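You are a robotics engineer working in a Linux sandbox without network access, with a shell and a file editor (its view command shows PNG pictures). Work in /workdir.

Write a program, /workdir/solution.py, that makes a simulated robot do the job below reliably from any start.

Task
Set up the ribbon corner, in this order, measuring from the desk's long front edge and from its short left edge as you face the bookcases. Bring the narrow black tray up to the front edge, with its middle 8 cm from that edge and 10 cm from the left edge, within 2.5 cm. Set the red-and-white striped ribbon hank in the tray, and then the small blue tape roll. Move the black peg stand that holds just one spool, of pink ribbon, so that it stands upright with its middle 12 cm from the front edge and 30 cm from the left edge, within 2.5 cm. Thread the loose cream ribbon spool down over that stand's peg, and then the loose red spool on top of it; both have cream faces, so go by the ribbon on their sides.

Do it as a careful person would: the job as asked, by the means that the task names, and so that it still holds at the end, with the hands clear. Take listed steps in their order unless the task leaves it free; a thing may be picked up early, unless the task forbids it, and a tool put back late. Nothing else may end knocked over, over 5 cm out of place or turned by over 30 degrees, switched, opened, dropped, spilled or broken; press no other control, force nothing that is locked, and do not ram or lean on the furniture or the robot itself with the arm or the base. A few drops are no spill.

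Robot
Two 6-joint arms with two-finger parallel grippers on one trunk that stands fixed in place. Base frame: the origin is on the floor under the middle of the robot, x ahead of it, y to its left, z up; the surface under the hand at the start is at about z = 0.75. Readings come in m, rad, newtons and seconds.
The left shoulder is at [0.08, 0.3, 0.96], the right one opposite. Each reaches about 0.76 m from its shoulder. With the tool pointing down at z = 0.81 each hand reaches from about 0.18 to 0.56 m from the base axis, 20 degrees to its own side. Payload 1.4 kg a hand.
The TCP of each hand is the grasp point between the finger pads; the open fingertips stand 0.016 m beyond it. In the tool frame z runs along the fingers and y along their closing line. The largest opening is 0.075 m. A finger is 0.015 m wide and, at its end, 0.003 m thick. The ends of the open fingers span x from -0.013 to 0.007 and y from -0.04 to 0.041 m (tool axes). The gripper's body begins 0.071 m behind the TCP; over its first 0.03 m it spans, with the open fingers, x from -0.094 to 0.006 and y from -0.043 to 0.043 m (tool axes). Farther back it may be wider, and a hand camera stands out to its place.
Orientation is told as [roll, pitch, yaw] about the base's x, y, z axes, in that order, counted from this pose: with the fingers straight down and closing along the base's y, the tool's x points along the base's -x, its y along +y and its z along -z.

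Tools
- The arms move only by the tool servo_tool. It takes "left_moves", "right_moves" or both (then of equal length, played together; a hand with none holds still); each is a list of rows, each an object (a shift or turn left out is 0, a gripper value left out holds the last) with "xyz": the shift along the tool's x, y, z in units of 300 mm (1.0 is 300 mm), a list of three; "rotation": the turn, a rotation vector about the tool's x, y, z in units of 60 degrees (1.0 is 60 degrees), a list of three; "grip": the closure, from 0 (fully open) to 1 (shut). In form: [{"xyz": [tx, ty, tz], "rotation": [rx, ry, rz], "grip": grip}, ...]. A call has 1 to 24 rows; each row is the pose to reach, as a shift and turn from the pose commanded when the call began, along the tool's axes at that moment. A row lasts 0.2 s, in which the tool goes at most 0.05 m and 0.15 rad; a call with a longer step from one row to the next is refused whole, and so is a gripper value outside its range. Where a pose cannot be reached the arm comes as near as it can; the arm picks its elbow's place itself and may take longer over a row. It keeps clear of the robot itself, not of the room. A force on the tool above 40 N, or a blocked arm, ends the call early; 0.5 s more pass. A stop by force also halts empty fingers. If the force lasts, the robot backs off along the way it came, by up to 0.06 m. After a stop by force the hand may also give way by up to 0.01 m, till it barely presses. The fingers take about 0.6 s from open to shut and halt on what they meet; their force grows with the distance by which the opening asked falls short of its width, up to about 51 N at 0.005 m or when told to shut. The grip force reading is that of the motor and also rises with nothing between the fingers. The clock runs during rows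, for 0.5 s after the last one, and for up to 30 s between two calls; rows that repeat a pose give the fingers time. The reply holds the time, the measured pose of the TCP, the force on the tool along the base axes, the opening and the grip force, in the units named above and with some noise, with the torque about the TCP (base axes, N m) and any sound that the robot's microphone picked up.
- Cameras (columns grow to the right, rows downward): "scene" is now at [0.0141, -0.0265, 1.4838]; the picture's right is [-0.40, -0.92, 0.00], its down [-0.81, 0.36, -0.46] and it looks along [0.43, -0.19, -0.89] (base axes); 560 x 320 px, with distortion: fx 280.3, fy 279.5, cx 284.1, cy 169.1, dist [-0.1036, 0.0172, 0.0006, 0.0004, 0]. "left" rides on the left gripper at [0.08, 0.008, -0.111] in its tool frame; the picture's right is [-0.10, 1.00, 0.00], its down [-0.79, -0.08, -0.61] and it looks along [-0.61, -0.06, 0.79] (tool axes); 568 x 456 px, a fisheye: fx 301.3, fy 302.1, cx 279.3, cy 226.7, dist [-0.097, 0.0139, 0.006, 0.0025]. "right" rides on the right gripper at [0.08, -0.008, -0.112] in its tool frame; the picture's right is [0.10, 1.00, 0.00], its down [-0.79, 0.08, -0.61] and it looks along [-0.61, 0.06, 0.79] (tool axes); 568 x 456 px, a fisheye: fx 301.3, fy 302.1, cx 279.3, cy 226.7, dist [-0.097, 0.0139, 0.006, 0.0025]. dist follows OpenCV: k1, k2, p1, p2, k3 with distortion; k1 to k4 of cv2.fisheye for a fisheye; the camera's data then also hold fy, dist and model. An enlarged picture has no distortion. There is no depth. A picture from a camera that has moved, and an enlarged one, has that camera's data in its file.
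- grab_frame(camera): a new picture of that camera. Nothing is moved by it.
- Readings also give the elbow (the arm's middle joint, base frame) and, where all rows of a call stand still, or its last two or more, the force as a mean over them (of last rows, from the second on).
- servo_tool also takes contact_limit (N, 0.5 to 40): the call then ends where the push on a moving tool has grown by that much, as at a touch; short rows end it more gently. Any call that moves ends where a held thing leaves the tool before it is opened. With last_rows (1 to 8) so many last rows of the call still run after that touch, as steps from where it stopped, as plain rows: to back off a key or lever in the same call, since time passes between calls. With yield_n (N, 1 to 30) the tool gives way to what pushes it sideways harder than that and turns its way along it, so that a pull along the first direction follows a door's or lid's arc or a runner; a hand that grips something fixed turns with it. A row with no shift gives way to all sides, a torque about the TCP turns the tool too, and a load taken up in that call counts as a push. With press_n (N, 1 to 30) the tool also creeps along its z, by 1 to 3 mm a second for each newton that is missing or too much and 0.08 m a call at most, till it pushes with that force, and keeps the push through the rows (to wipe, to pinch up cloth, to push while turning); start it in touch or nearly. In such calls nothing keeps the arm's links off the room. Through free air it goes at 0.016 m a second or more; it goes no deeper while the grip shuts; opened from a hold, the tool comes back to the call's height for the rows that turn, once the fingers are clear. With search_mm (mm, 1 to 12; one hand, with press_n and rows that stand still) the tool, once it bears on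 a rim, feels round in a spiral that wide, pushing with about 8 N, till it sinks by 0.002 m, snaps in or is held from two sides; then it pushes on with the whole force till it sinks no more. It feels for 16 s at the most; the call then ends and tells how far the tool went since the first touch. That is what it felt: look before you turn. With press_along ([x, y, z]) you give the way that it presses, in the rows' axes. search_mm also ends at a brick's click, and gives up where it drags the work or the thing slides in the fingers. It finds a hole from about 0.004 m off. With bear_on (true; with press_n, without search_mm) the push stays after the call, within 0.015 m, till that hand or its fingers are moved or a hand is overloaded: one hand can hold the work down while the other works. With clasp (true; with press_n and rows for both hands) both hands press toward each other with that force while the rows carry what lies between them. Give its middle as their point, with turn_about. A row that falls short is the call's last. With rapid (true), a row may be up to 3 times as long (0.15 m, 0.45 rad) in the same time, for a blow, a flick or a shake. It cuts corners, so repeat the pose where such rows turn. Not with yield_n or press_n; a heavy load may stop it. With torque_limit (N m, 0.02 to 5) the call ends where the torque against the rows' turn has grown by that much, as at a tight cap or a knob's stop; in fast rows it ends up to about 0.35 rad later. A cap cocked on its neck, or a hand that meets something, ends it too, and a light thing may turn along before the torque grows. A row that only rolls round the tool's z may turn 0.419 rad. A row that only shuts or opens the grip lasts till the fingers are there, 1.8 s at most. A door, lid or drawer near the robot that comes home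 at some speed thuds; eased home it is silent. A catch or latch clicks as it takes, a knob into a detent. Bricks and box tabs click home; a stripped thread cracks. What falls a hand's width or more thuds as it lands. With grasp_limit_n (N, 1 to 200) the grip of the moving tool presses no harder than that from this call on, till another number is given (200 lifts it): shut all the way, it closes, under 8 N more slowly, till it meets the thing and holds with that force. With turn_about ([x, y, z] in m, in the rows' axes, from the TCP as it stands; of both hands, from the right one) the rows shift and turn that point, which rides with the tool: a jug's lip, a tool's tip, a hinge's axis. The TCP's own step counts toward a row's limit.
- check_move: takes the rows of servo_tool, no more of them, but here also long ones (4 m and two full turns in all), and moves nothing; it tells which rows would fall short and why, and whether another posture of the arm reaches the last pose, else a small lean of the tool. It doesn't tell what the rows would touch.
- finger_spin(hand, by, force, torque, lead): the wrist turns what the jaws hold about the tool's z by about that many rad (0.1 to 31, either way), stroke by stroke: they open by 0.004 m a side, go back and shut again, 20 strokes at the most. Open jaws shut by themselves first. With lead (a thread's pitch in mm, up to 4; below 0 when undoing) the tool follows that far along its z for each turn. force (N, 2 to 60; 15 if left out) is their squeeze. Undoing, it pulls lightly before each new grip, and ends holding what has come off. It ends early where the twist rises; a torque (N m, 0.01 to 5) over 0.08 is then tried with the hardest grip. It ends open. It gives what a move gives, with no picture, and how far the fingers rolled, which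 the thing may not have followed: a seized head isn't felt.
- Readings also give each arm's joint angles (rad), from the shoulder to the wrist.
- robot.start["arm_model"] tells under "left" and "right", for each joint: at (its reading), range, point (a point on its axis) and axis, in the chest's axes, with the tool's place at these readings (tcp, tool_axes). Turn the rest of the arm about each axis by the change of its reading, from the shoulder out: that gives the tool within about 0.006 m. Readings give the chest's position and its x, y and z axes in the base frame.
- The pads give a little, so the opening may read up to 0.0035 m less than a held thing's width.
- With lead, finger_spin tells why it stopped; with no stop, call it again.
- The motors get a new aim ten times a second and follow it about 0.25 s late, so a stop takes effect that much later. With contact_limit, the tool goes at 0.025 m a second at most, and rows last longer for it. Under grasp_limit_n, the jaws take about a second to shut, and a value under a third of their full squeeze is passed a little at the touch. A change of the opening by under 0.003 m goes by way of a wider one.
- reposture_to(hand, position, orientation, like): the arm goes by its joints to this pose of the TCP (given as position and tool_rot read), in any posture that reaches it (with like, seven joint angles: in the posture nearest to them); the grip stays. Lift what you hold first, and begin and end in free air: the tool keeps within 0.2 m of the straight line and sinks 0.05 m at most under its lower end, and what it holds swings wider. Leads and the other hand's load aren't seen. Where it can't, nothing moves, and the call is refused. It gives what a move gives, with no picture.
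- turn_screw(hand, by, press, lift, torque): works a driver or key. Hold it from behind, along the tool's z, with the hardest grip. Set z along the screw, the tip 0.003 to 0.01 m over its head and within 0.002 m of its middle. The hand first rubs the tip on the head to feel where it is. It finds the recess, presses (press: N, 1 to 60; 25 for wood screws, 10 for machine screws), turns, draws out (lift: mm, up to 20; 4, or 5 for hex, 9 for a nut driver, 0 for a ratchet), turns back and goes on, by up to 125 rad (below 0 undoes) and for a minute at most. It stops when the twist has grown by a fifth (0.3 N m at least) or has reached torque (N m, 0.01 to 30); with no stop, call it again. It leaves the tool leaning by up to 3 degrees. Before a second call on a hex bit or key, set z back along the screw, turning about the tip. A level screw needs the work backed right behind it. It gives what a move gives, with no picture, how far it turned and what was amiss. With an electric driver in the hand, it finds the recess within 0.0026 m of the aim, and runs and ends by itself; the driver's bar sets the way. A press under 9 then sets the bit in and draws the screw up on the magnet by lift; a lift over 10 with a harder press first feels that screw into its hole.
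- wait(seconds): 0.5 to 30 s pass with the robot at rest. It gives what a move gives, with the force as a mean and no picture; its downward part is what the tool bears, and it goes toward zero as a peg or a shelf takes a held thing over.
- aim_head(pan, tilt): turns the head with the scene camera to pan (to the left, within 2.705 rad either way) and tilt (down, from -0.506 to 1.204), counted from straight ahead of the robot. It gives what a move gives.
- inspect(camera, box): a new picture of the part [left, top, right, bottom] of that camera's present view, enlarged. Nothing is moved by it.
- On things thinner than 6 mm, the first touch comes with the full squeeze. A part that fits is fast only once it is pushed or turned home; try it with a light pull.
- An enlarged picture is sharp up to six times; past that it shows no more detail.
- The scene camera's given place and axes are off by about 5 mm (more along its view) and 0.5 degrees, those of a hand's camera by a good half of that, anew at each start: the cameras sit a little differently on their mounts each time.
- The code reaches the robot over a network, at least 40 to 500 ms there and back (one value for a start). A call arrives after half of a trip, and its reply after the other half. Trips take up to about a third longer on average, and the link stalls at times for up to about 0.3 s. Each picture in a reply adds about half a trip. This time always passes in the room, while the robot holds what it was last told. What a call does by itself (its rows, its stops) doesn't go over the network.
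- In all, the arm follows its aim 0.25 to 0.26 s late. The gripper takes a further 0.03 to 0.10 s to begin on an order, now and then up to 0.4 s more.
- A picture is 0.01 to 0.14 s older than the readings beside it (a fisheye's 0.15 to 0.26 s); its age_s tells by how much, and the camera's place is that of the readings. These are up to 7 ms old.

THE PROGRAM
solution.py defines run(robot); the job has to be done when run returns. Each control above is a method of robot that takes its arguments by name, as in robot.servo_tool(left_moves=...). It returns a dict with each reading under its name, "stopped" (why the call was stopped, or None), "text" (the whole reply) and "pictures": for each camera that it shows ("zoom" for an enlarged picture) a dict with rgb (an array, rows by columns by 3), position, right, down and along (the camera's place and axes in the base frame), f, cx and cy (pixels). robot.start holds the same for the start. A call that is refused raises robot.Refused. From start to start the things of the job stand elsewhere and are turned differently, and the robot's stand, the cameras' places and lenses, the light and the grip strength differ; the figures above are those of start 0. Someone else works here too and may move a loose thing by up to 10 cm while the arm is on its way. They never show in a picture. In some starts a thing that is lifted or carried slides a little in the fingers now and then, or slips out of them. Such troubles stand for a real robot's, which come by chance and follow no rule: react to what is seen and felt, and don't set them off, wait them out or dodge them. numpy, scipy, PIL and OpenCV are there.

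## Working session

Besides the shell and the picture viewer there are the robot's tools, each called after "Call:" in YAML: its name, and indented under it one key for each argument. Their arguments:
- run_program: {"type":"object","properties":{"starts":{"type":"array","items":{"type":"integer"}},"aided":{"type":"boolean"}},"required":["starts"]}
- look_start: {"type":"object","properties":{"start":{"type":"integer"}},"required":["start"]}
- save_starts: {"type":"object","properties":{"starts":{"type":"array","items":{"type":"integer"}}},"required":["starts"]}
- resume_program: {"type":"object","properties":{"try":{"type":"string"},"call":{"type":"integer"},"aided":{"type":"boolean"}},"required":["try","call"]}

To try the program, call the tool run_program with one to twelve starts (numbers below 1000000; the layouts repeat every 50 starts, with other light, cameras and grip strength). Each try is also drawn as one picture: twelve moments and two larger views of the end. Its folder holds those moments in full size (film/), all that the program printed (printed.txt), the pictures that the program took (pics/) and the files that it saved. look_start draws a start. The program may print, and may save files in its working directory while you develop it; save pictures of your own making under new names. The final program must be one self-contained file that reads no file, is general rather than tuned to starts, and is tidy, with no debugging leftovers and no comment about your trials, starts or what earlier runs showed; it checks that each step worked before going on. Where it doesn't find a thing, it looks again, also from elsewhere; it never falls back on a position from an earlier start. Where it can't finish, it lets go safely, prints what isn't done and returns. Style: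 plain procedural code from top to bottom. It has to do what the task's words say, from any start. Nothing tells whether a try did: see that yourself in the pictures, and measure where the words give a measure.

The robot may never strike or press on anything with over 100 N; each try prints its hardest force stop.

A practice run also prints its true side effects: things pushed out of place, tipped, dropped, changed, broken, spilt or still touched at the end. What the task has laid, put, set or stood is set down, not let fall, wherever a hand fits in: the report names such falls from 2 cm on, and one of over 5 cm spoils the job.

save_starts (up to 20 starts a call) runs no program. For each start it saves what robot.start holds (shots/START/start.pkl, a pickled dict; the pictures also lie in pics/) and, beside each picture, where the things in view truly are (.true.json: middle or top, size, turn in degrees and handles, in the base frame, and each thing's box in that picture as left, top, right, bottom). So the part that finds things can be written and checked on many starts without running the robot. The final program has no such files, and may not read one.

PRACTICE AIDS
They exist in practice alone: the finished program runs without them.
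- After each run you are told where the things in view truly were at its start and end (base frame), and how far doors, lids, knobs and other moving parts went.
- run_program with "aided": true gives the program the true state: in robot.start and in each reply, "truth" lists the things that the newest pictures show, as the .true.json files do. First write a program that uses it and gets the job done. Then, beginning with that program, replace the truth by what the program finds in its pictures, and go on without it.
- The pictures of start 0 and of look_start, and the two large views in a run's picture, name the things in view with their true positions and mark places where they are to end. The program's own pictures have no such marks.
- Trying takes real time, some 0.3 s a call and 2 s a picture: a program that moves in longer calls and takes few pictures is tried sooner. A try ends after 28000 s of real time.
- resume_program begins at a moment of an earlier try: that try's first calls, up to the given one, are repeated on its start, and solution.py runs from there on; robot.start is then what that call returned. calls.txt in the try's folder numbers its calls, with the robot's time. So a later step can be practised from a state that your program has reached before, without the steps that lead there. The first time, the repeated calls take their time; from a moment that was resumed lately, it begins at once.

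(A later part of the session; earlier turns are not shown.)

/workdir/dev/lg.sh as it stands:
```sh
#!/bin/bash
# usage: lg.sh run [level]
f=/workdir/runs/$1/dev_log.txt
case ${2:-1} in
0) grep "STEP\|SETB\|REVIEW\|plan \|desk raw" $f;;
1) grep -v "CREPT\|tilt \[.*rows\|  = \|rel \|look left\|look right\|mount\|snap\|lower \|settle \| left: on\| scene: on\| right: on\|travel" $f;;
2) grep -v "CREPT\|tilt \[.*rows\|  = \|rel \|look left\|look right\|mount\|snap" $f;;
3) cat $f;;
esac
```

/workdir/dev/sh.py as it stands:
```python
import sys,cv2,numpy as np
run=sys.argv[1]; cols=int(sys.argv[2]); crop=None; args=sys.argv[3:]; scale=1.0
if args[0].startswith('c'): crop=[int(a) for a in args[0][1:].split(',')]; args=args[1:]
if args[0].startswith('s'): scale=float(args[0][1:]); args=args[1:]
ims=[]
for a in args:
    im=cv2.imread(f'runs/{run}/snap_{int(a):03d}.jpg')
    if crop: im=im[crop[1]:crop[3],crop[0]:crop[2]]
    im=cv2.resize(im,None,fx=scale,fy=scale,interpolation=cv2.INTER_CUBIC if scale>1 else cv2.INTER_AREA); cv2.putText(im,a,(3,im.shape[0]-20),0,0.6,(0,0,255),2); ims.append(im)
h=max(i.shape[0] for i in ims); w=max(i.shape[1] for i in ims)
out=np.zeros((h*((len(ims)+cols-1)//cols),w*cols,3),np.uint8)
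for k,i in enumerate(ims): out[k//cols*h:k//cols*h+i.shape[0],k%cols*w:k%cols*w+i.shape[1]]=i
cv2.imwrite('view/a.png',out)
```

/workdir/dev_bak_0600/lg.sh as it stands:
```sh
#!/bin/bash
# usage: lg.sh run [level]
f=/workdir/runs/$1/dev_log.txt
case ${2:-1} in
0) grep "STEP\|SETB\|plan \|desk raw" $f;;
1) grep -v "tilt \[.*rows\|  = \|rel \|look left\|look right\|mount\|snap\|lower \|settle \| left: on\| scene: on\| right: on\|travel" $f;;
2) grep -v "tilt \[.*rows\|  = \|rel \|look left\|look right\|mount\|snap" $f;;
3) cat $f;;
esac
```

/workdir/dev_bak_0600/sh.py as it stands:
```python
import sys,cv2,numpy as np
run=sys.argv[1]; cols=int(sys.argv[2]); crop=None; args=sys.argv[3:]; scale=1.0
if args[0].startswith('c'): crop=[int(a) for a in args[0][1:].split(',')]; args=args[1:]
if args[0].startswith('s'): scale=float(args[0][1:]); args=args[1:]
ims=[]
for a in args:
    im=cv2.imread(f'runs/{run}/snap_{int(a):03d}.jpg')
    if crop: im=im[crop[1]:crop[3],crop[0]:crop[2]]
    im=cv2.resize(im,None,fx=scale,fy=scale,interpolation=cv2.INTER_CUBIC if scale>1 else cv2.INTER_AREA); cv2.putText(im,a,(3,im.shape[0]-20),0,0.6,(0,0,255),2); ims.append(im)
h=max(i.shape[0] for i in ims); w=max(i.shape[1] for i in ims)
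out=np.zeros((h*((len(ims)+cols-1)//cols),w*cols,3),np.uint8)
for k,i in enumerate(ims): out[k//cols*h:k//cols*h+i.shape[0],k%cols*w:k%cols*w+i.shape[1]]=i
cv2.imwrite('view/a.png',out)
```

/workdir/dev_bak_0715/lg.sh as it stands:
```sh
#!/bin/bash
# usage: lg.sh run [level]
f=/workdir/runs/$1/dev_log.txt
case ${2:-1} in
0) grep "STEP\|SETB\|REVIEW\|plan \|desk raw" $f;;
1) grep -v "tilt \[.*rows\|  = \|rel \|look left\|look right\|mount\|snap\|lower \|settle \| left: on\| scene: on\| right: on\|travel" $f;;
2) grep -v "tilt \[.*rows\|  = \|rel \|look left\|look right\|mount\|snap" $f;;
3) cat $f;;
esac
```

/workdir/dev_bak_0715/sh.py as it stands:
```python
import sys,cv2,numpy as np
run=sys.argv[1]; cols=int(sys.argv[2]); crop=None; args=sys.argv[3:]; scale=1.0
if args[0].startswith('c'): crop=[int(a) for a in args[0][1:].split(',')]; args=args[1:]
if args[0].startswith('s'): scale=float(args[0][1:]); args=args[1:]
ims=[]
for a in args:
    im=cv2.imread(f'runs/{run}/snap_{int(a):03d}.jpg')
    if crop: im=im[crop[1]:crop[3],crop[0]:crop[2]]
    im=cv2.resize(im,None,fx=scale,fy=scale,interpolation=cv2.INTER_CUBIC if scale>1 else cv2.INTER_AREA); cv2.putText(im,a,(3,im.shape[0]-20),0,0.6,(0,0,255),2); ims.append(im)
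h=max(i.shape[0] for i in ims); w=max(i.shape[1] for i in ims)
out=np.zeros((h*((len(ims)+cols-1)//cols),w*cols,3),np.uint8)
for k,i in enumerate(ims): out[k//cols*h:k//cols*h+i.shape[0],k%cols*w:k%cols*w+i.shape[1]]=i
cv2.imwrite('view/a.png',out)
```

Call:
run_program:
  starts: [50,51,52,53,54,57,62,63,71,81]

```text
start 50: the program ran to its end; ended at 435 s after 349 calls; force stops 0; side effects: none; picture: runs/037_start50/film.png
truly, at the start (base frame, m): ribbon tray middle [0.437, 0.101, 0.758], turned 0.0 degrees; white packing desk middle [0.755, -0.95, 0.375], turned -90.0 degrees; striped ribbon hank middle [0.577, 0.169, 0.757], turned 132.0 degrees; ribbon tray top [0.437, 0.101, 0.754], turned 0.0 degrees; washi tape roll middle [0.48, -0.032, 0.758], turned 129.0 degrees; tall ribbon stand middle [0.563, -0.115, 0.82], turned -112.0 degrees; ribbon spool middle [0.507, -0.239, 0.762], turned -133.0 degrees; ribbon spool middle [0.401, -0.202, 0.762], turned 84.0 degrees; sheet of tissue paper middle [0.405, -0.44, 0.75], its own corners [[0.305, -0.315, 0.75], [0.305, -0.565, 0.75], [0.505, -0.565, 0.75], [0.505, -0.315, 0.75]], 100% lying open; ribbon spool middle [0.563, -0.115, 0.77], turned -112.0 degrees; flat yellow parcel middle [0.703, -0.478, 0.757], turned -32.0 degrees; flat pink parcel middle [0.708, -0.484, 0.764], turned -31.0 degrees; bubble wrap sheet middle [0.699, -0.495, 0.752], turned -90.0 degrees; small filled mailer middle [0.748, -0.477, 0.833], turned -90.0 degrees; crumpled filled mailer middle [0.826, -0.288, 0.85], turned -90.0 degrees
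truly, at the end (base frame, m): ribbon tray middle [0.36, 0.1, 0.758], turned 1.0 degrees; white packing desk middle [0.755, -0.95, 0.375], turned -90.0 degrees; striped ribbon hank middle [0.361, 0.1, 0.761], turned 1.0 degrees; ribbon tray top [0.36, 0.1, 0.754], turned 1.0 degrees; washi tape roll middle [0.359, 0.145, 0.762], turned 130.0 degrees; tall ribbon stand middle [0.4, -0.099, 0.82], turned -113.0 degrees; ribbon spool middle [0.399, -0.1, 0.793], turned -133.0 degrees; ribbon spool middle [0.4, -0.1, 0.816], turned 79.0 degrees; sheet of tissue paper middle [0.405, -0.44, 0.75], its own corners [[0.305, -0.315, 0.75], [0.305, -0.565, 0.75], [0.505, -0.565, 0.75], [0.505, -0.315, 0.75]], 100% lying open; ribbon spool middle [0.4, -0.099, 0.77], turned -113.0 degrees; flat yellow parcel middle [0.703, -0.478, 0.757], turned -32.0 degrees; flat pink parcel middle [0.708, -0.484, 0.764], turned -31.0 degrees; bubble wrap sheet middle [0.699, -0.495, 0.752], turned -90.0 degrees; small filled mailer middle [0.748, -0.477, 0.833], turned -90.0 degrees
Trying again: the red spool is not where it was
The ribbon corner is set up.

start 51: the program ran to its end; ended at 447 s after 321 calls; force stops 0; side effects: none; picture: runs/037_start51/film.png
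truly, at the start (base frame, m): ribbon tray middle [0.471, 0.077, 0.758], turned 0.0 degrees; white packing desk middle [0.705, -0.9, 0.375], turned -90.0 degrees; striped ribbon hank middle [0.418, 0.22, 0.757], turned -41.0 degrees; ribbon tray top [0.471, 0.077, 0.754], turned 0.0 degrees; washi tape roll middle [0.37, 0.029, 0.758], turned -159.0 degrees; tall ribbon stand middle [0.509, -0.081, 0.82], turned 57.0 degrees; ribbon spool middle [0.474, -0.198, 0.762], turned 131.0 degrees; ribbon spool middle [0.264, -0.194, 0.762], turned 38.0 degrees; sheet of tissue paper middle [0.355, -0.39, 0.75], its own corners [[0.255, -0.265, 0.75], [0.255, -0.515, 0.75], [0.455, -0.515, 0.75], [0.455, -0.265, 0.75]], 100% lying open; ribbon spool middle [0.509, -0.081, 0.77], turned 57.0 degrees; flat yellow parcel middle [0.653, -0.428, 0.757], turned -32.0 degrees; flat pink parcel middle [0.658, -0.434, 0.764], turned -31.0 degrees; bubble wrap sheet middle [0.649, -0.445, 0.752], turned -90.0 degrees; small filled mailer middle [0.698, -0.427, 0.833], turned -90.0 degrees; crumpled filled mailer middle [0.776, -0.238, 0.85], turned -90.0 degrees
truly, at the end (base frame, m): ribbon tray middle [0.31, 0.149, 0.758], turned 0.0 degrees; white packing desk middle [0.705, -0.9, 0.375], turned -90.0 degrees; striped ribbon hank middle [0.31, 0.15, 0.761], turned -180.0 degrees; ribbon tray top [0.31, 0.149, 0.754], turned 0.0 degrees; washi tape roll middle [0.31, 0.104, 0.762], turned -160.0 degrees; tall ribbon stand middle [0.349, -0.054, 0.82], turned 57.0 degrees; ribbon spool middle [0.349, -0.054, 0.793], turned 131.0 degrees; ribbon spool middle [0.349, -0.054, 0.816], turned 41.0 degrees; sheet of tissue paper middle [0.355, -0.39, 0.75], its own corners [[0.255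, -0.265, 0.75], [0.255, -0.515, 0.75], [0.455, -0.515, 0.75], [0.455, -0.265, 0.75]], 100% lying open; flat yellow parcel middle [0.653, -0.428, 0.757], turned -32.0 degrees; flat pink parcel middle [0.658, -0.434, 0.764], turned -31.0 degrees; bubble wrap sheet middle [0.649, -0.445, 0.752], turned -90.0 degrees; small filled mailer middle [0.698, -0.427, 0.833], turned -90.0 degrees; order card middle [0.53, -0.715, 0.75], turned -90.0 degrees; ribbon spool middle [0.349, -0.053, 0.77], turned 57.0 degrees
Trying again: the red spool is not where it was
The ribbon corner is set up.

start 52: the program ran to its end; ended at 480 s after 326 calls; force stops 0; side effects: none; picture: runs/037_start52/film.png
truly, at the start (base frame, m): ribbon tray middle [0.661, 0.115, 0.758], turned 0.0 degrees; white packing desk middle [0.755, -0.95, 0.375], turned -90.0 degrees; striped ribbon hank middle [0.505, 0.096, 0.757], turned -31.0 degrees; ribbon tray top [0.661, 0.115, 0.754], turned 0.0 degrees; washi tape roll middle [0.402, -0.014, 0.758], turned 88.0 degrees; tall ribbon stand middle [0.555, -0.095, 0.82], turned -116.0 degrees; ribbon spool middle [0.508, -0.206, 0.762], turned -91.0 degrees; ribbon spool middle [0.381, -0.211, 0.762], turned 156.0 degrees; sheet of tissue paper middle [0.405, -0.44, 0.75], its own corners [[0.305, -0.315, 0.75], [0.305, -0.565, 0.75], [0.505, -0.565, 0.75], [0.505, -0.315, 0.75]], 100% lying open; ribbon spool middle [0.555, -0.095, 0.77], turned -116.0 degrees; flat yellow parcel middle [0.703, -0.478, 0.757], turned -32.0 degrees; flat pink parcel middle [0.708, -0.484, 0.764], turned -31.0 degrees; bubble wrap sheet middle [0.699, -0.495, 0.752], turned -90.0 degrees; small filled mailer middle [0.748, -0.477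, 0.833], turned -90.0 degrees; crumpled filled mailer middle [0.826, -0.288, 0.85], turned -90.0 degrees
truly, at the end (base frame, m): ribbon tray middle [0.363, 0.101, 0.758], turned -2.0 degrees; white packing desk middle [0.755, -0.95, 0.375], turned -90.0 degrees; striped ribbon hank middle [0.362, 0.103, 0.761], turned -1.0 degrees; ribbon tray top [0.363, 0.101, 0.754], turned -2.0 degrees; washi tape roll middle [0.361, 0.056, 0.762], turned 87.0 degrees; tall ribbon stand middle [0.4, -0.098, 0.82], turned -115.0 degrees; ribbon spool middle [0.401, -0.099, 0.793], turned -62.0 degrees; ribbon spool middle [0.401, -0.098, 0.816], turned 156.0 degrees; sheet of tissue paper middle [0.405, -0.44, 0.75], its own corners [[0.305, -0.315, 0.75], [0.305, -0.565, 0.75], [0.505, -0.565, 0.75], [0.505, -0.315, 0.75]], 100% lying open; ribbon spool middle [0.401, -0.098, 0.77], turned -115.0 degrees; flat yellow parcel middle [0.703, -0.478, 0.757], turned -32.0 degrees; flat pink parcel middle [0.708, -0.484, 0.764], turned -31.0 degrees; bubble wrap sheet middle [0.699, -0.495, 0.752], turned -90.0 degrees; small filled mailer middle [0.748, -0.477, 0.833], turned -90.0 degrees
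Trying again: the cream spool is not where it was
The ribbon corner is set up.

start 53: the program ran to its end; ended at 528 s after 339 calls; force stops 0; side effects: none; picture: runs/037_start53/film.png
truly, at the start (base frame, m): ribbon tray middle [0.622, 0.09, 0.758], turned 0.0 degrees; white packing desk middle [0.705, -0.9, 0.375], turned -90.0 degrees; striped ribbon hank middle [0.492, 0.205, 0.757], turned 16.0 degrees; ribbon tray top [0.622, 0.09, 0.754], turned 0.0 degrees; washi tape roll middle [0.482, 0.026, 0.758], turned 161.0 degrees; tall ribbon stand middle [0.458, -0.064, 0.82], turned -30.0 degrees; ribbon spool middle [0.427, -0.188, 0.762], turned 19.0 degrees; ribbon spool middle [0.282, -0.164, 0.762], turned -110.0 degrees; sheet of tissue paper middle [0.355, -0.39, 0.75], its own corners [[0.255, -0.265, 0.75], [0.255, -0.515, 0.75], [0.455, -0.515, 0.75], [0.455, -0.265, 0.75]], 100% lying open; ribbon spool middle [0.458, -0.064, 0.77], turned -30.0 degrees; flat yellow parcel middle [0.653, -0.428, 0.757], turned -32.0 degrees; flat pink parcel middle [0.658, -0.434, 0.764], turned -31.0 degrees; bubble wrap sheet middle [0.649, -0.445, 0.752], turned -90.0 degrees; small filled mailer middle [0.698, -0.427, 0.833], turned -90.0 degrees; crumpled filled mailer middle [0.776, -0.238, 0.85], turned -90.0 degrees
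truly, at the end (base frame, m): ribbon tray middle [0.3, 0.15, 0.758], turned 0.0 degrees; white packing desk middle [0.705, -0.9, 0.375], turned -90.0 degrees; striped ribbon hank middle [0.302, 0.152, 0.761], turned 0.0 degrees; ribbon tray top [0.3, 0.15, 0.754], turned 0.0 degrees; washi tape roll middle [0.3, 0.105, 0.762], turned 159.0 degrees; tall ribbon stand middle [0.346, -0.047, 0.82], turned -30.0 degrees; ribbon spool middle [0.347, -0.047, 0.793], turned 23.0 degrees; ribbon spool middle [0.347, -0.048, 0.816], turned -110.0 degrees; sheet of tissue paper middle [0.355, -0.39, 0.75], its own corners [[0.255, -0.265, 0.75], [0.255, -0.515, 0.75], [0.455, -0.515, 0.75], [0.455, -0.265, 0.75]], 100% lying open; flat yellow parcel middle [0.653, -0.428, 0.757], turned -32.0 degrees; flat pink parcel middle [0.658, -0.434, 0.764], turned -31.0 degrees; bubble wrap sheet middle [0.649, -0.445, 0.752], turned -90.0 degrees; small filled mailer middle [0.698, -0.427, 0.833], turned -90.0 degrees; order card middle [0.53, -0.715, 0.75], turned -90.0 degrees; ribbon spool middle [0.346, -0.047, 0.77], turned -30.0 degrees
The ribbon corner is set up.

start 54: the program ran to its end; ended at 429 s after 376 calls; force stops 0; side effects: none; picture: runs/037_start54/film.png
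truly, at the start (base frame, m): ribbon tray middle [0.533, 0.049, 0.758], turned 0.0 degrees; white packing desk middle [0.755, -0.9, 0.375], turned -90.0 degrees; striped ribbon hank middle [0.479, 0.226, 0.757], turned -78.0 degrees; ribbon tray top [0.533, 0.049, 0.754], turned 0.0 degrees; washi tape roll middle [0.383, 0.005, 0.758], turned -89.0 degrees; tall ribbon stand middle [0.583, -0.078, 0.82], turned 164.0 degrees; ribbon spool middle [0.509, -0.182, 0.762], turned -52.0 degrees; ribbon spool middle [0.331, -0.175, 0.762], turned -147.0 degrees; sheet of tissue paper middle [0.405, -0.39, 0.75], its own corners [[0.305, -0.265, 0.75], [0.305, -0.515, 0.75], [0.505, -0.515, 0.75], [0.505, -0.265, 0.75]], 100% lying open; ribbon spool middle [0.583, -0.078, 0.77], turned 164.0 degrees; flat yellow parcel middle [0.703, -0.428, 0.757], turned -32.0 degrees; flat pink parcel middle [0.708, -0.434, 0.764], turned -31.0 degrees; bubble wrap sheet middle [0.699, -0.445, 0.752], turned -90.0 degrees; small filled mailer middle [0.748, -0.427, 0.833], turned -90.0 degrees; crumpled filled mailer middle [0.826, -0.238, 0.85], turned -90.0 degrees
truly, at the end (base frame, m): ribbon tray middle [0.358, 0.148, 0.758], turned 0.0 degrees; white packing desk middle [0.755, -0.9, 0.375], turned -90.0 degrees; striped ribbon hank middle [0.356, 0.147, 0.761], turned 180.0 degrees; ribbon tray top [0.358, 0.148, 0.754], turned 0.0 degrees; washi tape roll middle [0.357, 0.194, 0.762], turned -93.0 degrees; tall ribbon stand middle [0.4, -0.052, 0.82], turned 166.0 degrees; ribbon spool middle [0.399, -0.053, 0.793], turned -57.0 degrees; ribbon spool middle [0.4, -0.052, 0.816], turned -148.0 degrees; sheet of tissue paper middle [0.405, -0.39, 0.75], its own corners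 [[0.305, -0.265, 0.75], [0.305, -0.515, 0.75], [0.505, -0.515, 0.75], [0.505, -0.265, 0.75]], 100% lying open; flat yellow parcel middle [0.703, -0.428, 0.757], turned -32.0 degrees; flat pink parcel middle [0.708, -0.434, 0.764], turned -31.0 degrees; bubble wrap sheet middle [0.699, -0.445, 0.752], turned -90.0 degrees; ribbon spool middle [0.4, -0.052, 0.77], turned 166.0 degrees; order card middle [0.58, -0.715, 0.75], turned -90.0 degrees; small filled mailer middle [0.748, -0.427, 0.833], turned -90.0 degrees
Trying again: the roll has been moved
Trying again: the right hand was stopped: stopped in row 7 (right hand): the held thing left the tool; the commanded pose is now the measured one
The ribbon corner is set up.

start 57: the program ran to its end; ended at 388 s after 306 calls; force stops 0; side effects: none; picture: runs/037_start57/film.png
truly, at the start (base frame, m): ribbon tray middle [0.633, -0.074, 0.758], turned 0.0 degrees; white packing desk middle [0.755, -0.95, 0.375], turned -90.0 degrees; striped ribbon hank middle [0.537, 0.108, 0.757], turned 145.0 degrees; ribbon tray top [0.633, -0.074, 0.754], turned 0.0 degrees; washi tape roll middle [0.465, 0.168, 0.758], turned -78.0 degrees; tall ribbon stand middle [0.534, -0.107, 0.82], turned 73.0 degrees; ribbon spool middle [0.516, -0.234, 0.762], turned -93.0 degrees; ribbon spool middle [0.316, -0.205, 0.762], turned 2.0 degrees; sheet of tissue paper middle [0.405, -0.44, 0.75], its own corners [[0.305, -0.315, 0.75], [0.305, -0.565, 0.75], [0.505, -0.565, 0.75], [0.505, -0.315, 0.75]], 100% lying open; ribbon spool middle [0.534, -0.107, 0.77], turned 73.0 degrees; flat yellow parcel middle [0.703, -0.478, 0.757], turned -32.0 degrees; flat pink parcel middle [0.708, -0.484, 0.764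], turned -31.0 degrees; bubble wrap sheet middle [0.699, -0.495, 0.752], turned -90.0 degrees; small filled mailer middle [0.748, -0.477, 0.833], turned -90.0 degrees; crumpled filled mailer middle [0.826, -0.288, 0.85], turned -90.0 degrees
truly, at the end (base frame, m): ribbon tray middle [0.365, 0.105, 0.758], turned 0.0 degrees; white packing desk middle [0.755, -0.95, 0.375], turned -90.0 degrees; striped ribbon hank middle [0.364, 0.107, 0.761], turned 0.0 degrees; ribbon tray top [0.365, 0.105, 0.754], turned 0.0 degrees; washi tape roll middle [0.365, 0.149, 0.762], turned -78.0 degrees; tall ribbon stand middle [0.401, -0.102, 0.82], turned 72.0 degrees; ribbon spool middle [0.403, -0.101, 0.793], turned -93.0 degrees; ribbon spool middle [0.403, -0.101, 0.816], turned 2.0 degrees; sheet of tissue paper middle [0.405, -0.44, 0.75], its own corners [[0.305, -0.315, 0.75], [0.305, -0.565, 0.75], [0.505, -0.565, 0.75], [0.505, -0.315, 0.75]], 100% lying open; ribbon spool middle [0.401, -0.101, 0.77], turned 72.0 degrees; flat yellow parcel middle [0.703, -0.478, 0.757], turned -32.0 degrees; flat pink parcel middle [0.708, -0.484, 0.764], turned -31.0 degrees; bubble wrap sheet middle [0.699, -0.495, 0.752], turned -90.0 degrees; small filled mailer middle [0.748, -0.477, 0.833], turned -90.0 degrees
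The ribbon corner is set up.

start 62: the program ran to its end; ended at 410 s after 342 calls; force stops 0; side effects: none; picture: runs/037_start62/film.png
truly, at the start (base frame, m): ribbon tray middle [0.708, 0.116, 0.758], turned 0.0 degrees; white packing desk middle [0.805, -0.95, 0.375], turned -90.0 degrees; striped ribbon hank middle [0.629, 0.127, 0.757], turned 59.0 degrees; ribbon tray top [0.708, 0.116, 0.754], turned 0.0 degrees; washi tape roll middle [0.492, -0.049, 0.758], turned -113.0 degrees; tall ribbon stand middle [0.619, -0.133, 0.82], turned -119.0 degrees; ribbon spool middle [0.558, -0.254, 0.762], turned 149.0 degrees; ribbon spool middle [0.405, -0.213, 0.762], turned -120.0 degrees; sheet of tissue paper middle [0.455, -0.44, 0.75], its own corners [[0.355, -0.315, 0.75], [0.355, -0.565, 0.75], [0.555, -0.565, 0.75], [0.555, -0.315, 0.75]], 100% lying open; ribbon spool middle [0.619, -0.133, 0.77], turned -119.0 degrees; flat yellow parcel middle [0.753, -0.478, 0.757], turned -32.0 degrees; flat pink parcel middle [0.758, -0.484, 0.764], turned -31.0 degrees; bubble wrap sheet middle [0.749, -0.495, 0.752], turned -90.0 degrees; small filled mailer middle [0.798, -0.477, 0.833], turned -90.0 degrees
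truly, at the end (base frame, m): ribbon tray middle [0.416, 0.094, 0.758], turned 1.0 degrees; white packing desk middle [0.805, -0.95, 0.375], turned -90.0 degrees; striped ribbon hank middle [0.417, 0.093, 0.761], turned 2.0 degrees; ribbon tray top [0.416, 0.094, 0.754], turned 1.0 degrees; washi tape roll middle [0.416, 0.139, 0.762], turned -111.0 degrees; tall ribbon stand middle [0.448, -0.105, 0.82], turned -120.0 degrees; ribbon spool middle [0.447, -0.105, 0.793], turned 149.0 degrees; ribbon spool middle [0.448, -0.105, 0.816], turned -121.0 degrees; sheet of tissue paper middle [0.455, -0.44, 0.75], its own corners [[0.355, -0.315, 0.75], [0.355, -0.565, 0.75], [0.555, -0.565, 0.75], [0.555, -0.315, 0.75]], 100% lying open; ribbon spool middle [0.448, -0.105, 0.77], turned -120.0 degrees
The ribbon corner is set up.

start 63: the program ran to its end; ended at 364 s after 322 calls; force stops 0; side effects: none; picture: runs/037_start63/film.png
truly, at the start (base frame, m): ribbon tray middle [0.686, -0.019, 0.758], turned 0.0 degrees; white packing desk middle [0.755, -0.95, 0.375], turned -90.0 degrees; striped ribbon hank middle [0.492, 0.155, 0.757], turned -100.0 degrees; ribbon tray top [0.686, -0.019, 0.754], turned 0.0 degrees; washi tape roll middle [0.471, 0.052, 0.758], turned -87.0 degrees; tall ribbon stand middle [0.541, -0.117, 0.82], turned -100.0 degrees; ribbon spool middle [0.473, -0.218, 0.762], turned 170.0 degrees; ribbon spool middle [0.344, -0.199, 0.762], turned 36.0 degrees; sheet of tissue paper middle [0.405, -0.44, 0.75], its own corners [[0.305, -0.315, 0.75], [0.305, -0.565, 0.75], [0.505, -0.565, 0.75], [0.505, -0.315, 0.75]], 100% lying open; ribbon spool middle [0.541, -0.117, 0.77], turned -100.0 degrees;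 flat yellow parcel middle [0.703, -0.478, 0.757], turned -32.0 degrees; flat pink parcel middle [0.708, -0.484, 0.764], turned -31.0 degrees; bubble wrap sheet middle [0.699, -0.495, 0.752], turned -90.0 degrees; small filled mailer middle [0.748, -0.477, 0.833], turned -90.0 degrees; crumpled filled mailer middle [0.826, -0.288, 0.85], turned -90.0 degrees
truly, at the end (base frame, m): ribbon tray middle [0.355, 0.101, 0.758], turned 2.0 degrees; white packing desk middle [0.755, -0.95, 0.375], turned -90.0 degrees; striped ribbon hank middle [0.357, 0.101, 0.761], turned -178.0 degrees; ribbon tray top [0.355, 0.101, 0.754], turned 2.0 degrees; washi tape roll middle [0.354, 0.144, 0.762], turned -85.0 degrees; tall ribbon stand middle [0.396, -0.101, 0.82], turned -100.0 degrees; ribbon spool middle [0.395, -0.101, 0.793], turned 170.0 degrees; ribbon spool middle [0.396, -0.101, 0.816], turned 36.0 degrees; sheet of tissue paper middle [0.405, -0.44, 0.75], its own corners [[0.305, -0.315, 0.75], [0.305, -0.565, 0.75], [0.505, -0.565, 0.75], [0.505, -0.315, 0.75]], 100% lying open; ribbon spool middle [0.396, -0.101, 0.77], turned -100.0 degrees; flat yellow parcel middle [0.703, -0.478, 0.757], turned -32.0 degrees; flat pink parcel middle [0.708, -0.484, 0.764], turned -31.0 degrees; bubble wrap sheet middle [0.699, -0.495, 0.752], turned -90.0 degrees; small filled mailer middle [0.748, -0.477, 0.833], turned -90.0 degrees
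Trying again: the hank is not where it was
The ribbon corner is set up.

start 71: the program ran to its end; ended at 450 s after 410 calls; force stops 0; side effects: none; picture: runs/037_start71/film.png
truly, at the start (base frame, m): ribbon tray middle [0.684, -0.06, 0.758], turned 0.0 degrees; white packing desk middle [0.805, -0.95, 0.375], turned -90.0 degrees; striped ribbon hank middle [0.637, 0.167, 0.757], turned -43.0 degrees; ribbon tray top [0.684, -0.06, 0.754], turned 0.0 degrees; washi tape roll middle [0.595, -0.001, 0.758], turned -143.0 degrees; tall ribbon stand middle [0.581, -0.133, 0.82], turned 158.0 degrees; ribbon spool middle [0.506, -0.242, 0.762], turned 140.0 degrees; ribbon spool middle [0.381, -0.211, 0.762], turned -140.0 degrees; sheet of tissue paper middle [0.455, -0.44, 0.75], its own corners [[0.355, -0.315, 0.75], [0.355, -0.565, 0.75], [0.555, -0.565, 0.75], [0.555, -0.315, 0.75]], 100% lying open; ribbon spool middle [0.581, -0.133, 0.77], turned 158.0 degrees; flat yellow parcel middle [0.753, -0.478, 0.757], turned -32.0 degrees; flat pink parcel middle [0.758, -0.484, 0.764], turned -31.0 degrees; bubble wrap sheet middle [0.749, -0.495, 0.752], turned -90.0 degrees; small filled mailer middle [0.798, -0.477, 0.833], turned -90.0 degrees
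truly, at the end (base frame, m): ribbon tray middle [0.42, 0.097, 0.758], turned 0.0 degrees; white packing desk middle [0.805, -0.95, 0.375], turned -90.0 degrees; striped ribbon hank middle [0.42, 0.098, 0.761], turned -1.0 degrees; ribbon tray top [0.42, 0.097, 0.754], turned 0.0 degrees; washi tape roll middle [0.421, 0.142, 0.762], turned 172.0 degrees; tall ribbon stand middle [0.454, -0.1, 0.82], turned 157.0 degrees; ribbon spool middle [0.454, -0.101, 0.793], turned 139.0 degrees; ribbon spool middle [0.454, -0.1, 0.816], turned -139.0 degrees; sheet of tissue paper middle [0.455, -0.44, 0.75], its own corners [[0.355, -0.315, 0.75], [0.355, -0.565, 0.75], [0.555, -0.565, 0.75], [0.555, -0.315, 0.75]], 100% lying open; ribbon spool middle [0.455, -0.099, 0.77], turned 158.0 degrees; flat yellow parcel middle [0.753, -0.478, 0.757], turned -32.0 degrees
The ribbon corner is set up.

start 81: the program ran to its end; ended at 578 s after 403 calls; force stops 0; side effects: none; picture: runs/037_start81/film.png
truly, at the start (base frame, m): ribbon tray middle [0.547, 0.06, 0.758], turned 0.0 degrees; white packing desk middle [0.805, -0.9, 0.375], turned -90.0 degrees; striped ribbon hank middle [0.616, 0.217, 0.757], turned -30.0 degrees; ribbon tray top [0.547, 0.06, 0.754], turned 0.0 degrees; washi tape roll middle [0.528, 0.227, 0.758], turned 138.0 degrees; tall ribbon stand middle [0.558, -0.069, 0.82], turned -60.0 degrees; ribbon spool middle [0.529, -0.199, 0.762], turned 177.0 degrees; ribbon spool middle [0.38, -0.173, 0.762], turned -85.0 degrees; sheet of tissue paper middle [0.455, -0.39, 0.75], its own corners [[0.355, -0.265, 0.75], [0.355, -0.515, 0.75], [0.555, -0.515, 0.75], [0.555, -0.265, 0.75]], 100% lying open; ribbon spool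 middle [0.558, -0.069, 0.77], turned -60.0 degrees; flat yellow parcel middle [0.753, -0.428, 0.757], turned -32.0 degrees; flat pink parcel middle [0.758, -0.434, 0.764], turned -31.0 degrees; bubble wrap sheet middle [0.749, -0.445, 0.752], turned -90.0 degrees; small filled mailer middle [0.798, -0.427, 0.833], turned -90.0 degrees
truly, at the end (base frame, m): ribbon tray middle [0.406, 0.15, 0.758], turned 0.0 degrees; white packing desk middle [0.805, -0.9, 0.375], turned -90.0 degrees; striped ribbon hank middle [0.405, 0.15, 0.761], turned 0.0 degrees; ribbon tray top [0.406, 0.15, 0.754], turned 0.0 degrees; washi tape roll middle [0.407, 0.195, 0.762], turned 123.0 degrees; tall ribbon stand middle [0.452, -0.046, 0.82], turned -61.0 degrees; ribbon spool middle [0.452, -0.045, 0.793], turned 180.0 degrees; ribbon spool middle [0.452, -0.046, 0.816], turned -90.0 degrees; sheet of tissue paper middle [0.455, -0.39, 0.75], its own corners [[0.355, -0.265, 0.75], [0.355, -0.515, 0.75], [0.555, -0.515, 0.75], [0.555, -0.265, 0.75]], 100% lying open; ribbon spool middle [0.453, -0.045, 0.77], turned -61.0 degrees; order card middle [0.63, -0.715, 0.75], turned -90.0 degrees
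Trying again: the fingers do not get round the hank
The ribbon corner is set up.
```

```bash
cd /workdir; cp solution.py /tmp/solution_keep.py; for s in 50 51 52 53 54 57 62 63 71 81; do echo "== $s"; grep "SETB\|agreed=False\|wrong=True\|CREPT" runs/037_start$s/dev_log.txt;  done; dev/lg.sh 037_start81 0; dev/lg.sh 037_start81 3 | grep -v "lower\|tilt\|mount" | awk '$1>60 && $1<190' | cut -c1-170 | head -120
```

```text
== 50
 343.1 SETBACK the red spool is not where it was
 357.1 REVIEW agreed=False went wrong=True [('stand', 4), ('red spool', 73), ('cream spool', 4)]
== 51
 352.6 SETBACK the red spool is not where it was
 366.0 REVIEW agreed=False went wrong=True [('red spool', 58)]
== 52
 276.7 SETBACK the cream spool is not where it was
 290.8 REVIEW agreed=False went wrong=True [('cream spool', 95)]
== 53
== 54
 111.2 SETBACK the roll has been moved
 118.3 REVIEW agreed=True went wrong=True []
 213.7 SETBACK the right hand was stopped: stopped in row 7 (right hand): the held thing left the tool; the commanded pose is now the measured one
 223.7 REVIEW agreed=True went wrong=True []
== 57
== 62
== 63
  62.4 SETBACK the hank is not where it was
  68.8 REVIEW agreed=False went wrong=True [('roll', 3), ('hank', 72)]
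== 71
== 81
 142.0 SETBACK the fingers do not get round the hank
 154.8 REVIEW agreed=True went wrong=True [('roll', 3), ('hank', 8)]
 164.8 CREPT left elbow 28
   9.7 desk raw [0.329 0.253] 0.000 closer (array([0.519, 0.251]), np.float64(0.0))
   9.7 REVIEW agreed=True went wrong=False []
   9.7 STEP tray
   9.7  plan tray: cost 0.84 left pick [ 0.545  0.127  0.774 -0.003  0.489  0.   ] place [ 0.408  0.219  0.774 -0.     0.489  0.   ] width 0.0025
  64.3 REVIEW agreed=True went wrong=False [('tray', 3)]
  64.3 STEP hank
  64.3  plan hank: cost inf 
  64.3  plan hank: cost inf 
  64.3  plan hank: cost 1.47 left pick [ 0.611  0.221  0.77  -0.537  0.663 -0.   ] place [ 0.535  0.108  0.77  -0.     0.663  0.   ] width 0.0276
  64.3  plan hank: cost 1.32 left pick [ 0.539  0.109  0.773 -1.571  0.489  0.   ] place [ 0.41   0.15   0.777 -1.573  0.489  0.   ] width 0.047
 142.0 SETBACK the fingers do not get round the hank
 154.8 REVIEW agreed=True went wrong=True [('roll', 3), ('hank', 8)]
 154.8 STEP hank
 154.8  plan hank: cost inf 
 154.8  plan hank: cost inf 
 154.8  plan hank: cost 1.27 left pick [ 0.613  0.22   0.77  -0.537  0.489  0.   ] place [ 0.538  0.108  0.77  -0.     0.489  0.   ] width 0.0276
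 154.8  plan hank: cost 0.24 left pick [ 0.539  0.109  0.773 -1.571  0.489  0.   ] place [ 0.41   0.15   0.777 -1.573  0.489  0.   ] width 0.047
 206.6 REVIEW agreed=True went wrong=False [('hank', 4)]
 206.6 STEP hank
 206.6  plan hank: cost 2.50 left pick [ 0.543  0.11   0.773 -1.568  0.489  0.   ] place [ 0.41   0.15   0.777 -1.573  0.489  0.   ] width 0.047
 269.2 REVIEW agreed=True went wrong=False [('tray', 4), ('hank', 4)]
 269.2 STEP roll
 269.2  plan roll: cost 0.55 left pick [ 0.527  0.233  0.77  -1.309  0.663  0.   ] place [ 0.405  0.2    0.774 -1.581  0.663  0.   ] width 0.036
 331.8 REVIEW agreed=True went wrong=False []
 331.8 STEP stand
 331.8  plan stand: cost 0.41 right pick [ 0.555 -0.07   0.872  0.524  0.489  0.   ] place [ 0.448 -0.048  0.872  0.524  0.489  0.   ] width 0.008
 399.0 REVIEW agreed=True went wrong=False []
 399.0 STEP cream spool
 399.0  plan cream spool: cost 2.74 right pick [ 0.527 -0.201  0.77  -1.309 -0.28   0.   ] place [ 0.45  -0.047  0.801 -1.309 -0.28   0.   ] width 0.068
 488.9 REVIEW agreed=True went wrong=False []
 488.9 STEP red spool
 488.9  plan red spool: cost 2.97 right pick [ 0.377 -0.175  0.77  -1.309 -0.35   0.   ] place [ 0.45  -0.047  0.824 -1.309 -0.35   0.   ] width 0.068
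 576.1 REVIEW agreed=True went wrong=False []
  64.3     snap 9 tray 1.00
  64.3     snap 9 hank 0.80
  64.3     snap 9 roll 0.77
  64.3     snap 9 stand 0.96
  64.3     snap 9 cream spool 1.00
  64.3     snap 9 red spool 0.97
  64.3 REVIEW agreed=True went wrong=False [('tray', 3)]
  64.3   = tray [0.4098 0.149  0.7582] yaw -0.1 rel [ 0.0808 -0.104 ]
  64.3   = stand [ 0.5566 -0.0695  0.75  ] yaw 0.0 rel [ 0.2276 -0.3225]
  64.3   = roll [0.5277 0.2289 0.7581] yaw 0.0 rel [ 0.1987 -0.0241]
  64.3   = hank [0.6147 0.219  0.7575] yaw -30.8 rel [ 0.2857 -0.034 ]
  64.3   = cream spool [ 0.5269 -0.2001  0.7615] yaw 0.0 rel [ 0.1979 -0.4531]
  64.3   = red spool [ 0.377  -0.1739  0.7615] yaw 0.0 rel [ 0.048  -0.4269]
  64.3 STEP hank
  64.3  plan hank: cost inf 
  64.3  plan hank: cost inf 
  64.3  plan hank: cost 1.47 left pick [ 0.611  0.221  0.77  -0.537  0.663 -0.   ] place [ 0.535  0.108  0.77  -0.     0.663  0.   ] width 0.0276
  64.3  plan hank: cost 1.32 left pick [ 0.539  0.109  0.773 -1.571  0.489  0.   ] place [ 0.41   0.15   0.777 -1.573  0.489  0.   ] width 0.047
  64.3  travel left to [ 0.611  0.221  0.822 -0.537  0.663 -0.   ] z=0.918 stops=2 cost=0.35
  71.2     snap 10 stand 0.96
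  71.2    rel stand [ -30.9 -284.4  117.5] zoom=False
  71.2     snap 10 hank 0.64
  71.2    rel hank [43.9 -2.6 46.9] zoom=False
  71.2   look left: ['stand', 'hank'] shift 3 errors [-0.  -0.6  0.6 -4.2 -1.7 -0.8] [-14.2   8.6  -0.4]
  73.3     snap 11 stand 0.87
  73.3    rel stand [ -64.7 -272.2  109.5] zoom=False
  73.3     snap 11 roll 0.95
  73.3    rel roll [ 79.4 -36.7 -12.7] zoom=False
  73.3     snap 11 hank 0.69
  73.3    rel hank [21.6  4.3 30.1] zoom=False
  73.3   look left: ['stand', 'roll', 'hank'] shift 2 errors [ 0.  -0.8  1.  -4.3 -1.8 -0.9] [-14.9   6.9  -0.4]
  77.1   settle left n=1 miss=[-0.   0.6 -0.5] twist=0.2
  77.1     snap 12 stand 0.85
  77.1    rel stand [ -73.9 -279.   104. ] zoom=False
  77.1     snap 12 roll 0.93
  77.1    rel roll [ 72.2 -39.9 -17.8] zoom=False
  77.1     snap 12 hank 0.64
  77.1    rel hank [14.8  1.  24.3] zoom=False
  77.1   look left: ['stand', 'roll', 'hank'] shift 1 errors [-0.1 -0.9  1.1 -4.1 -1.6 -0.9] [-14.2   8.1  -0.3]
  77.1   over rim: miss [ 1.2  1.  -0.4]
  86.8   settle left n=0 miss=[-1.  -0.3 -0.6] twist=0.1
  86.8     snap 13 hank 0.76
  86.8    rel hank [ 0.1 -2.3 17.6] zoom=True
  86.8   look left: ['hank'] shift 3 errors [ 0.2 -1.1  1.4 -4.2 -1.6 -1. ] [-15.7   7.5  -0.1]
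  86.8   at grip: seen=True miss [-4.5 -2.3  4.6]
  91.5   settle left n=2 miss=[0.9 0.5 0. ] twist=0.3
  91.5     snap 14 stand 0.87
  91.5    rel stand [ -71.4 -279.1  101.7] zoom=False
  91.5     snap 14 roll 0.93
  91.5    rel roll [ 74.4 -41.5 -22. ] zoom=False
  91.5     snap 14 hank 0.63
  91.5    rel hank [17.1 -0.1 22. ] zoom=False
  91.5   look left: ['stand', 'roll', 'hank'] shift 2 errors [ 0.2 -1.1  1.4 -4.3 -1.4 -1. ] [-14.4   7.7  -0.1]
  91.5   over rim: miss [ 3.3  0.  -2.5]
  97.3   settle left n=4 miss=[ 0.3 -0.1 -0.7] twist=0.3
  97.3     snap 15 stand 0.88
  97.3    rel stand [ -73.  -277.9  104.6] zoom=False
  97.3     snap 15 roll 0.93
  97.3    rel roll [ 72.2 -39.1 -18.7] zoom=False
  97.3     snap 15 hank 0.68
  97.3    rel hank [14.5  1.4 24.7] zoom=False
  97.3   look left: ['stand', 'roll', 'hank'] shift 1 errors [ 0.1 -1.2  1.4 -4.2 -1.4 -1. ] [-14.3   7.9  -0. ]
  97.3   over rim: miss [ 0.8  1.5 -0.1]
 105.9   settle left n=0 miss=[ 0.7 -0.3  0.2] twist=0.4
 105.9     snap 16 hank 0.75
 105.9    rel hank [-0.4  0.5 17.2] zoom=True
 105.9   look left: ['hank'] shift 2 errors [ 0.2 -1.3  1.7 -4.2 -1.4 -1. ] [-15.7   7.6   0.1]
 105.9   at grip: seen=True miss [-4.9  0.5  4.2]
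 109.1   settle left n=1 miss=[-0.6 -0.6 -1.3] twist=0.3
 109.1     snap 17 stand 0.87
 109.1    rel stand [ -68.9 -282.1  103.4] zoom=False
 109.1     snap 17 roll 0.92
 109.1    rel roll [ 75.9 -43.2 -21.3] zoom=False
 109.1     snap 17 hank 0.72
 109.1    rel hank [17.9 -2.3 23.9] zoom=False
 109.1   look left: ['stand', 'roll', 'hank'] shift 2 errors [ 0.2 -1.3  1.6 -4.2 -1.4 -1. ] [-14.8   8.    0.1]
 109.1   over rim: miss [ 3.9 -2.2 -0.7]
 111.1   settle left n=1 miss=[-0.7  0.   0.5] twist=0.2
 111.1     snap 18 stand 0.84
 111.1    rel stand [ -71.  -279.   102.3] zoom=False
 111.1     snap 18 roll 0.92
 111.1    rel roll [ 72.1 -41.1 -21.4] zoom=False
 111.1     snap 18 hank 0.69
 111.1    rel hank [13.8 -0.7 23.1] zoom=False
 111.1   look left: ['stand', 'roll', 'hank'] shift 1 errors [ 0.3 -1.3  1.7 -4.2 -1.4 -1. ] [-14.5   8.3   0.1]
 111.1   over rim: miss [-0.1 -0.8 -1.8]
 122.3   settle left n=1 miss=[ 0.4 -0.5  2.5] twist=0.3
 122.3     snap 19 hank 0.73
 122.3    rel hank [-1.4 -0.1 14.7] zoom=True
 122.3   look left: ['hank'] shift 2 errors [ 0.4 -1.4  1.9 -4.3 -1.4 -1. ] [-15.5   8.2   0.3]
 122.3   at grip: seen=True miss [-6.  -0.1  1.8]
 125.6   settle left n=1 miss=[-0.3 -0.8 -1.2] twist=0.4
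 125.6     snap 20 stand 0.85
 125.6    rel stand [ -68.6 -279.9  102.5] zoom=False
 125.6     snap 20 roll 0.94
 125.6    rel roll [ 76.2 -42.  -22.4] zoom=False
 125.6     snap 20 hank 0.65
 125.6    rel hank [18.5 -1.  23.2] zoom=False
 125.6   look left: ['stand', 'roll', 'hank'] shift 2 errors [ 0.3 -1.4  1.9 -4.3 -1.4 -1. ] [-14.5   8.2   0.3]
 125.6   over rim: miss [ 4.4 -0.9 -1.6]
 128.9   settle left n=2 miss=[-0.6 -0.7 -0.3] twist=0.2
 128.9     snap 21 stand 0.82
 128.9    rel stand [ -71.8 -279.2  103. ] zoom=False
 128.9     snap 21 roll 0.92
 128.9    rel roll [ 73.  -40.1 -20.4] zoom=False
 128.9     snap 21 hank 0.62
 128.9    rel hank [15.2  0.5 23.5] zoom=False
 128.9   look left: ['stand', 'roll', 'hank'] shift 1 errors [ 0.2 -1.4  1.9 -4.3 -1.4 -1. ] [-14.4   7.9   0.3]
 128.9   over rim: miss [ 1.5  0.5 -1.2]
 138.7   settle left n=0 miss=[ 0.1 -0.5 -1.9] twist=0.2
 138.7     snap 22 hank 0.77
 138.7    rel hank [ 0.8 -0.2 19.1] zoom=True
 138.7   look left: ['hank'] shift 3 errors [ 0.4 -1.6  2.2 -4.3 -1.3 -0.9] [-15.9   8.    0.5]
 138.7   at grip: seen=True miss [-3.8 -0.2  6.1]
 142.0   settle left n=1 miss=[-0.1 -1.1  0.2] twist=0.3
 142.0     snap 23 stand 0.87
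 142.0    rel stand [ -69.4 -280.9  100.2] zoom=False
 142.0     snap 23 roll 0.93
 142.0    rel roll [ 74.8 -43.4 -23.7] zoom=False
 142.0     snap 23 hank 0.69
```

```bash
cd /workdir; python3 dev/sh.py 037_start81 2 12 13; dev/lg.sh 037_start54 3 | grep -v "lower\|mount" | awk '$1>100 && $1<119' | cut -c1-190; for f in runs/03[4-7]_start*/dev_log.txt; do grep -A12 "plan hank" $f >/dev/null; awk '/STEP/{s=$3} /at grip/{print s, $0}' $f; done | awk '{gsub(/[\[\]]/," "); n=NF; x=$(n-2);y=$(n-1);z=$n; d=sqrt(x*x+y*y+z*z); c[$1]++; if(d>5)b[$1]++; if(d>3.5)m[$1]++} END{for(k in c)print k,c[k],m[k]+0,b[k]+0}'
```

```text
 102.3     snap 22 tray 1.00
 102.3     snap 22 hank 1.00
 102.3     snap 22 roll 0.83
 102.3     snap 22 stand 0.97
 102.3     snap 22 cream spool 1.00
 102.3     snap 22 red spool 1.00
 102.3 REVIEW agreed=True went wrong=False []
 102.3   = tray [0.3659 0.1489 0.7582] yaw -1.1 rel [ 0.0776 -0.1009]
 102.3   = stand [ 0.5886 -0.08    0.75  ] yaw 0.0 rel [ 0.3022 -0.3279]
 102.3   = roll [0.3889 0.0055 0.7581] yaw 0.0 rel [ 0.1018 -0.2441]
 102.3   = hank [0.3655 0.1478 0.7615] yaw 178.0 rel [ 0.0771 -0.1021]
 102.3   = red spool [ 0.3341 -0.1735  0.7615] yaw 0.0 rel [ 0.0486 -0.4235]
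 102.3   = cream spool [ 0.5125 -0.183   0.7615] yaw 0.0 rel [ 0.2271 -0.4315]
 102.3 STEP roll
 102.3  plan roll: cost 0.44 left pick [ 0.389  0.007  0.77  -1.571  0.489  0.   ] place [ 0.367  0.195  0.774 -1.59   0.489  0.   ] width 0.036
 102.3  travel left to [ 0.389  0.007  0.824 -1.571  0.489  0.   ] z=0.922 stops=2 cost=0.43
 109.6     snap 23 stand 0.93
 109.6    rel stand [-47.2 202.1 106. ] zoom=False
 109.6     snap 23 roll 0.92
 109.6    rel roll [26.7  2.1 59.3] zoom=False
 109.6     snap 23 red spool 0.72
 109.6    rel red spool [-132.7  -52.9  135.6] zoom=False
 109.6    red spool: tilt [1.7 0.1] pos [ 0.9 -0.4 -5.3] rows=5 chi=5
 109.6    roll: tilt [-0.4 -0.5] pos [-0.   0.5  1.7] rows=5 chi=1
 109.6    stand: tilt [ 0.4 -0.1] pos [-0.6  1.9  0.7] rows=5 chi=1
 109.6   look left: ['stand', 'roll', 'red spool'] shift 2 errors [-0.6 -0.2  0.4 -0.   0.5 -5.4] [ 8.5  1.1 -0. ]
 111.2     snap 24 stand 0.89
 111.2    rel stand [-53.  200.8  82.5] zoom=False
 111.2     snap 24 roll 0.92
 111.2    rel roll [-29.2 -11.   62.8] zoom=False
 111.2     snap 24 red spool 0.85
 111.2    rel red spool [-138.   -52.9  113.5] zoom=False
 111.2    stand: tilt [0.3 0.3] pos [-2.4  0.1 -1.5] rows=5 chi=1
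 111.2    red spool: tilt [0.5 0.3] pos [-1.3 -5.  -1.2] rows=5 chi=2
 111.2    roll: tilt [-0.3  0.1] pos [11.4 54.9  1.2] rows=3 chi=1
 111.2   look left: ['stand', 'roll', 'red spool'] shift 2 errors [-0.8 -0.2  0.4  0.2  0.6 -5.2] [ 8.8  1.1 -0. ]
 111.2 SETBACK the roll has been moved
 111.2  travel left to [ 0.33  0.43  0.92 -0.   -0.    0.  ] z=0.920 stops=2 cost=0.43
 118.3     snap 25 tray 1.00
 118.3     snap 25 hank 1.00
 118.3     snap 25 roll 0.83
 118.3     snap 25 stand 0.97
 118.3     snap 25 cream spool 1.00
 118.3     snap 25 red spool 1.00
 118.3 REVIEW agreed=True went wrong=True []
 118.3   = tray [0.3659 0.1489 0.7582] yaw -1.1 rel [ 0.0776 -0.1009]
 118.3   = stand [ 0.5885 -0.08    0.75  ] yaw 0.0 rel [ 0.3022 -0.3279]
 118.3   = roll [ 0.3782 -0.048   0.7581] yaw 0.0 rel [ 0.0916 -0.2977]
 118.3   = hank [0.3654 0.1478 0.7615] yaw 177.9 rel [ 0.0771 -0.1021]
 118.3   = red spool [ 0.3341 -0.1735  0.7615] yaw 0.0 rel [ 0.0486 -0.4235]
 118.3   = cream spool [ 0.5125 -0.1829  0.7615] yaw 0.0 rel [ 0.2271 -0.4315]
 118.3 STEP roll
 118.3  plan roll: cost 0.44 left pick [ 0.378 -0.047  0.77  -1.571  0.489  0.   ] place [ 0.367  0.195  0.774 -1.591  0.489  0.   ] width 0.036
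 118.3  travel left to [ 0.378 -0.047  0.824 -1.571  0.489  0.   ] z=0.922 stops=2 cost=0.48
roll 31 0 0
stand 31 0 0
red 31 0 0
cream 31 0 0
hank 38 5 4
tray 34 0 0
```

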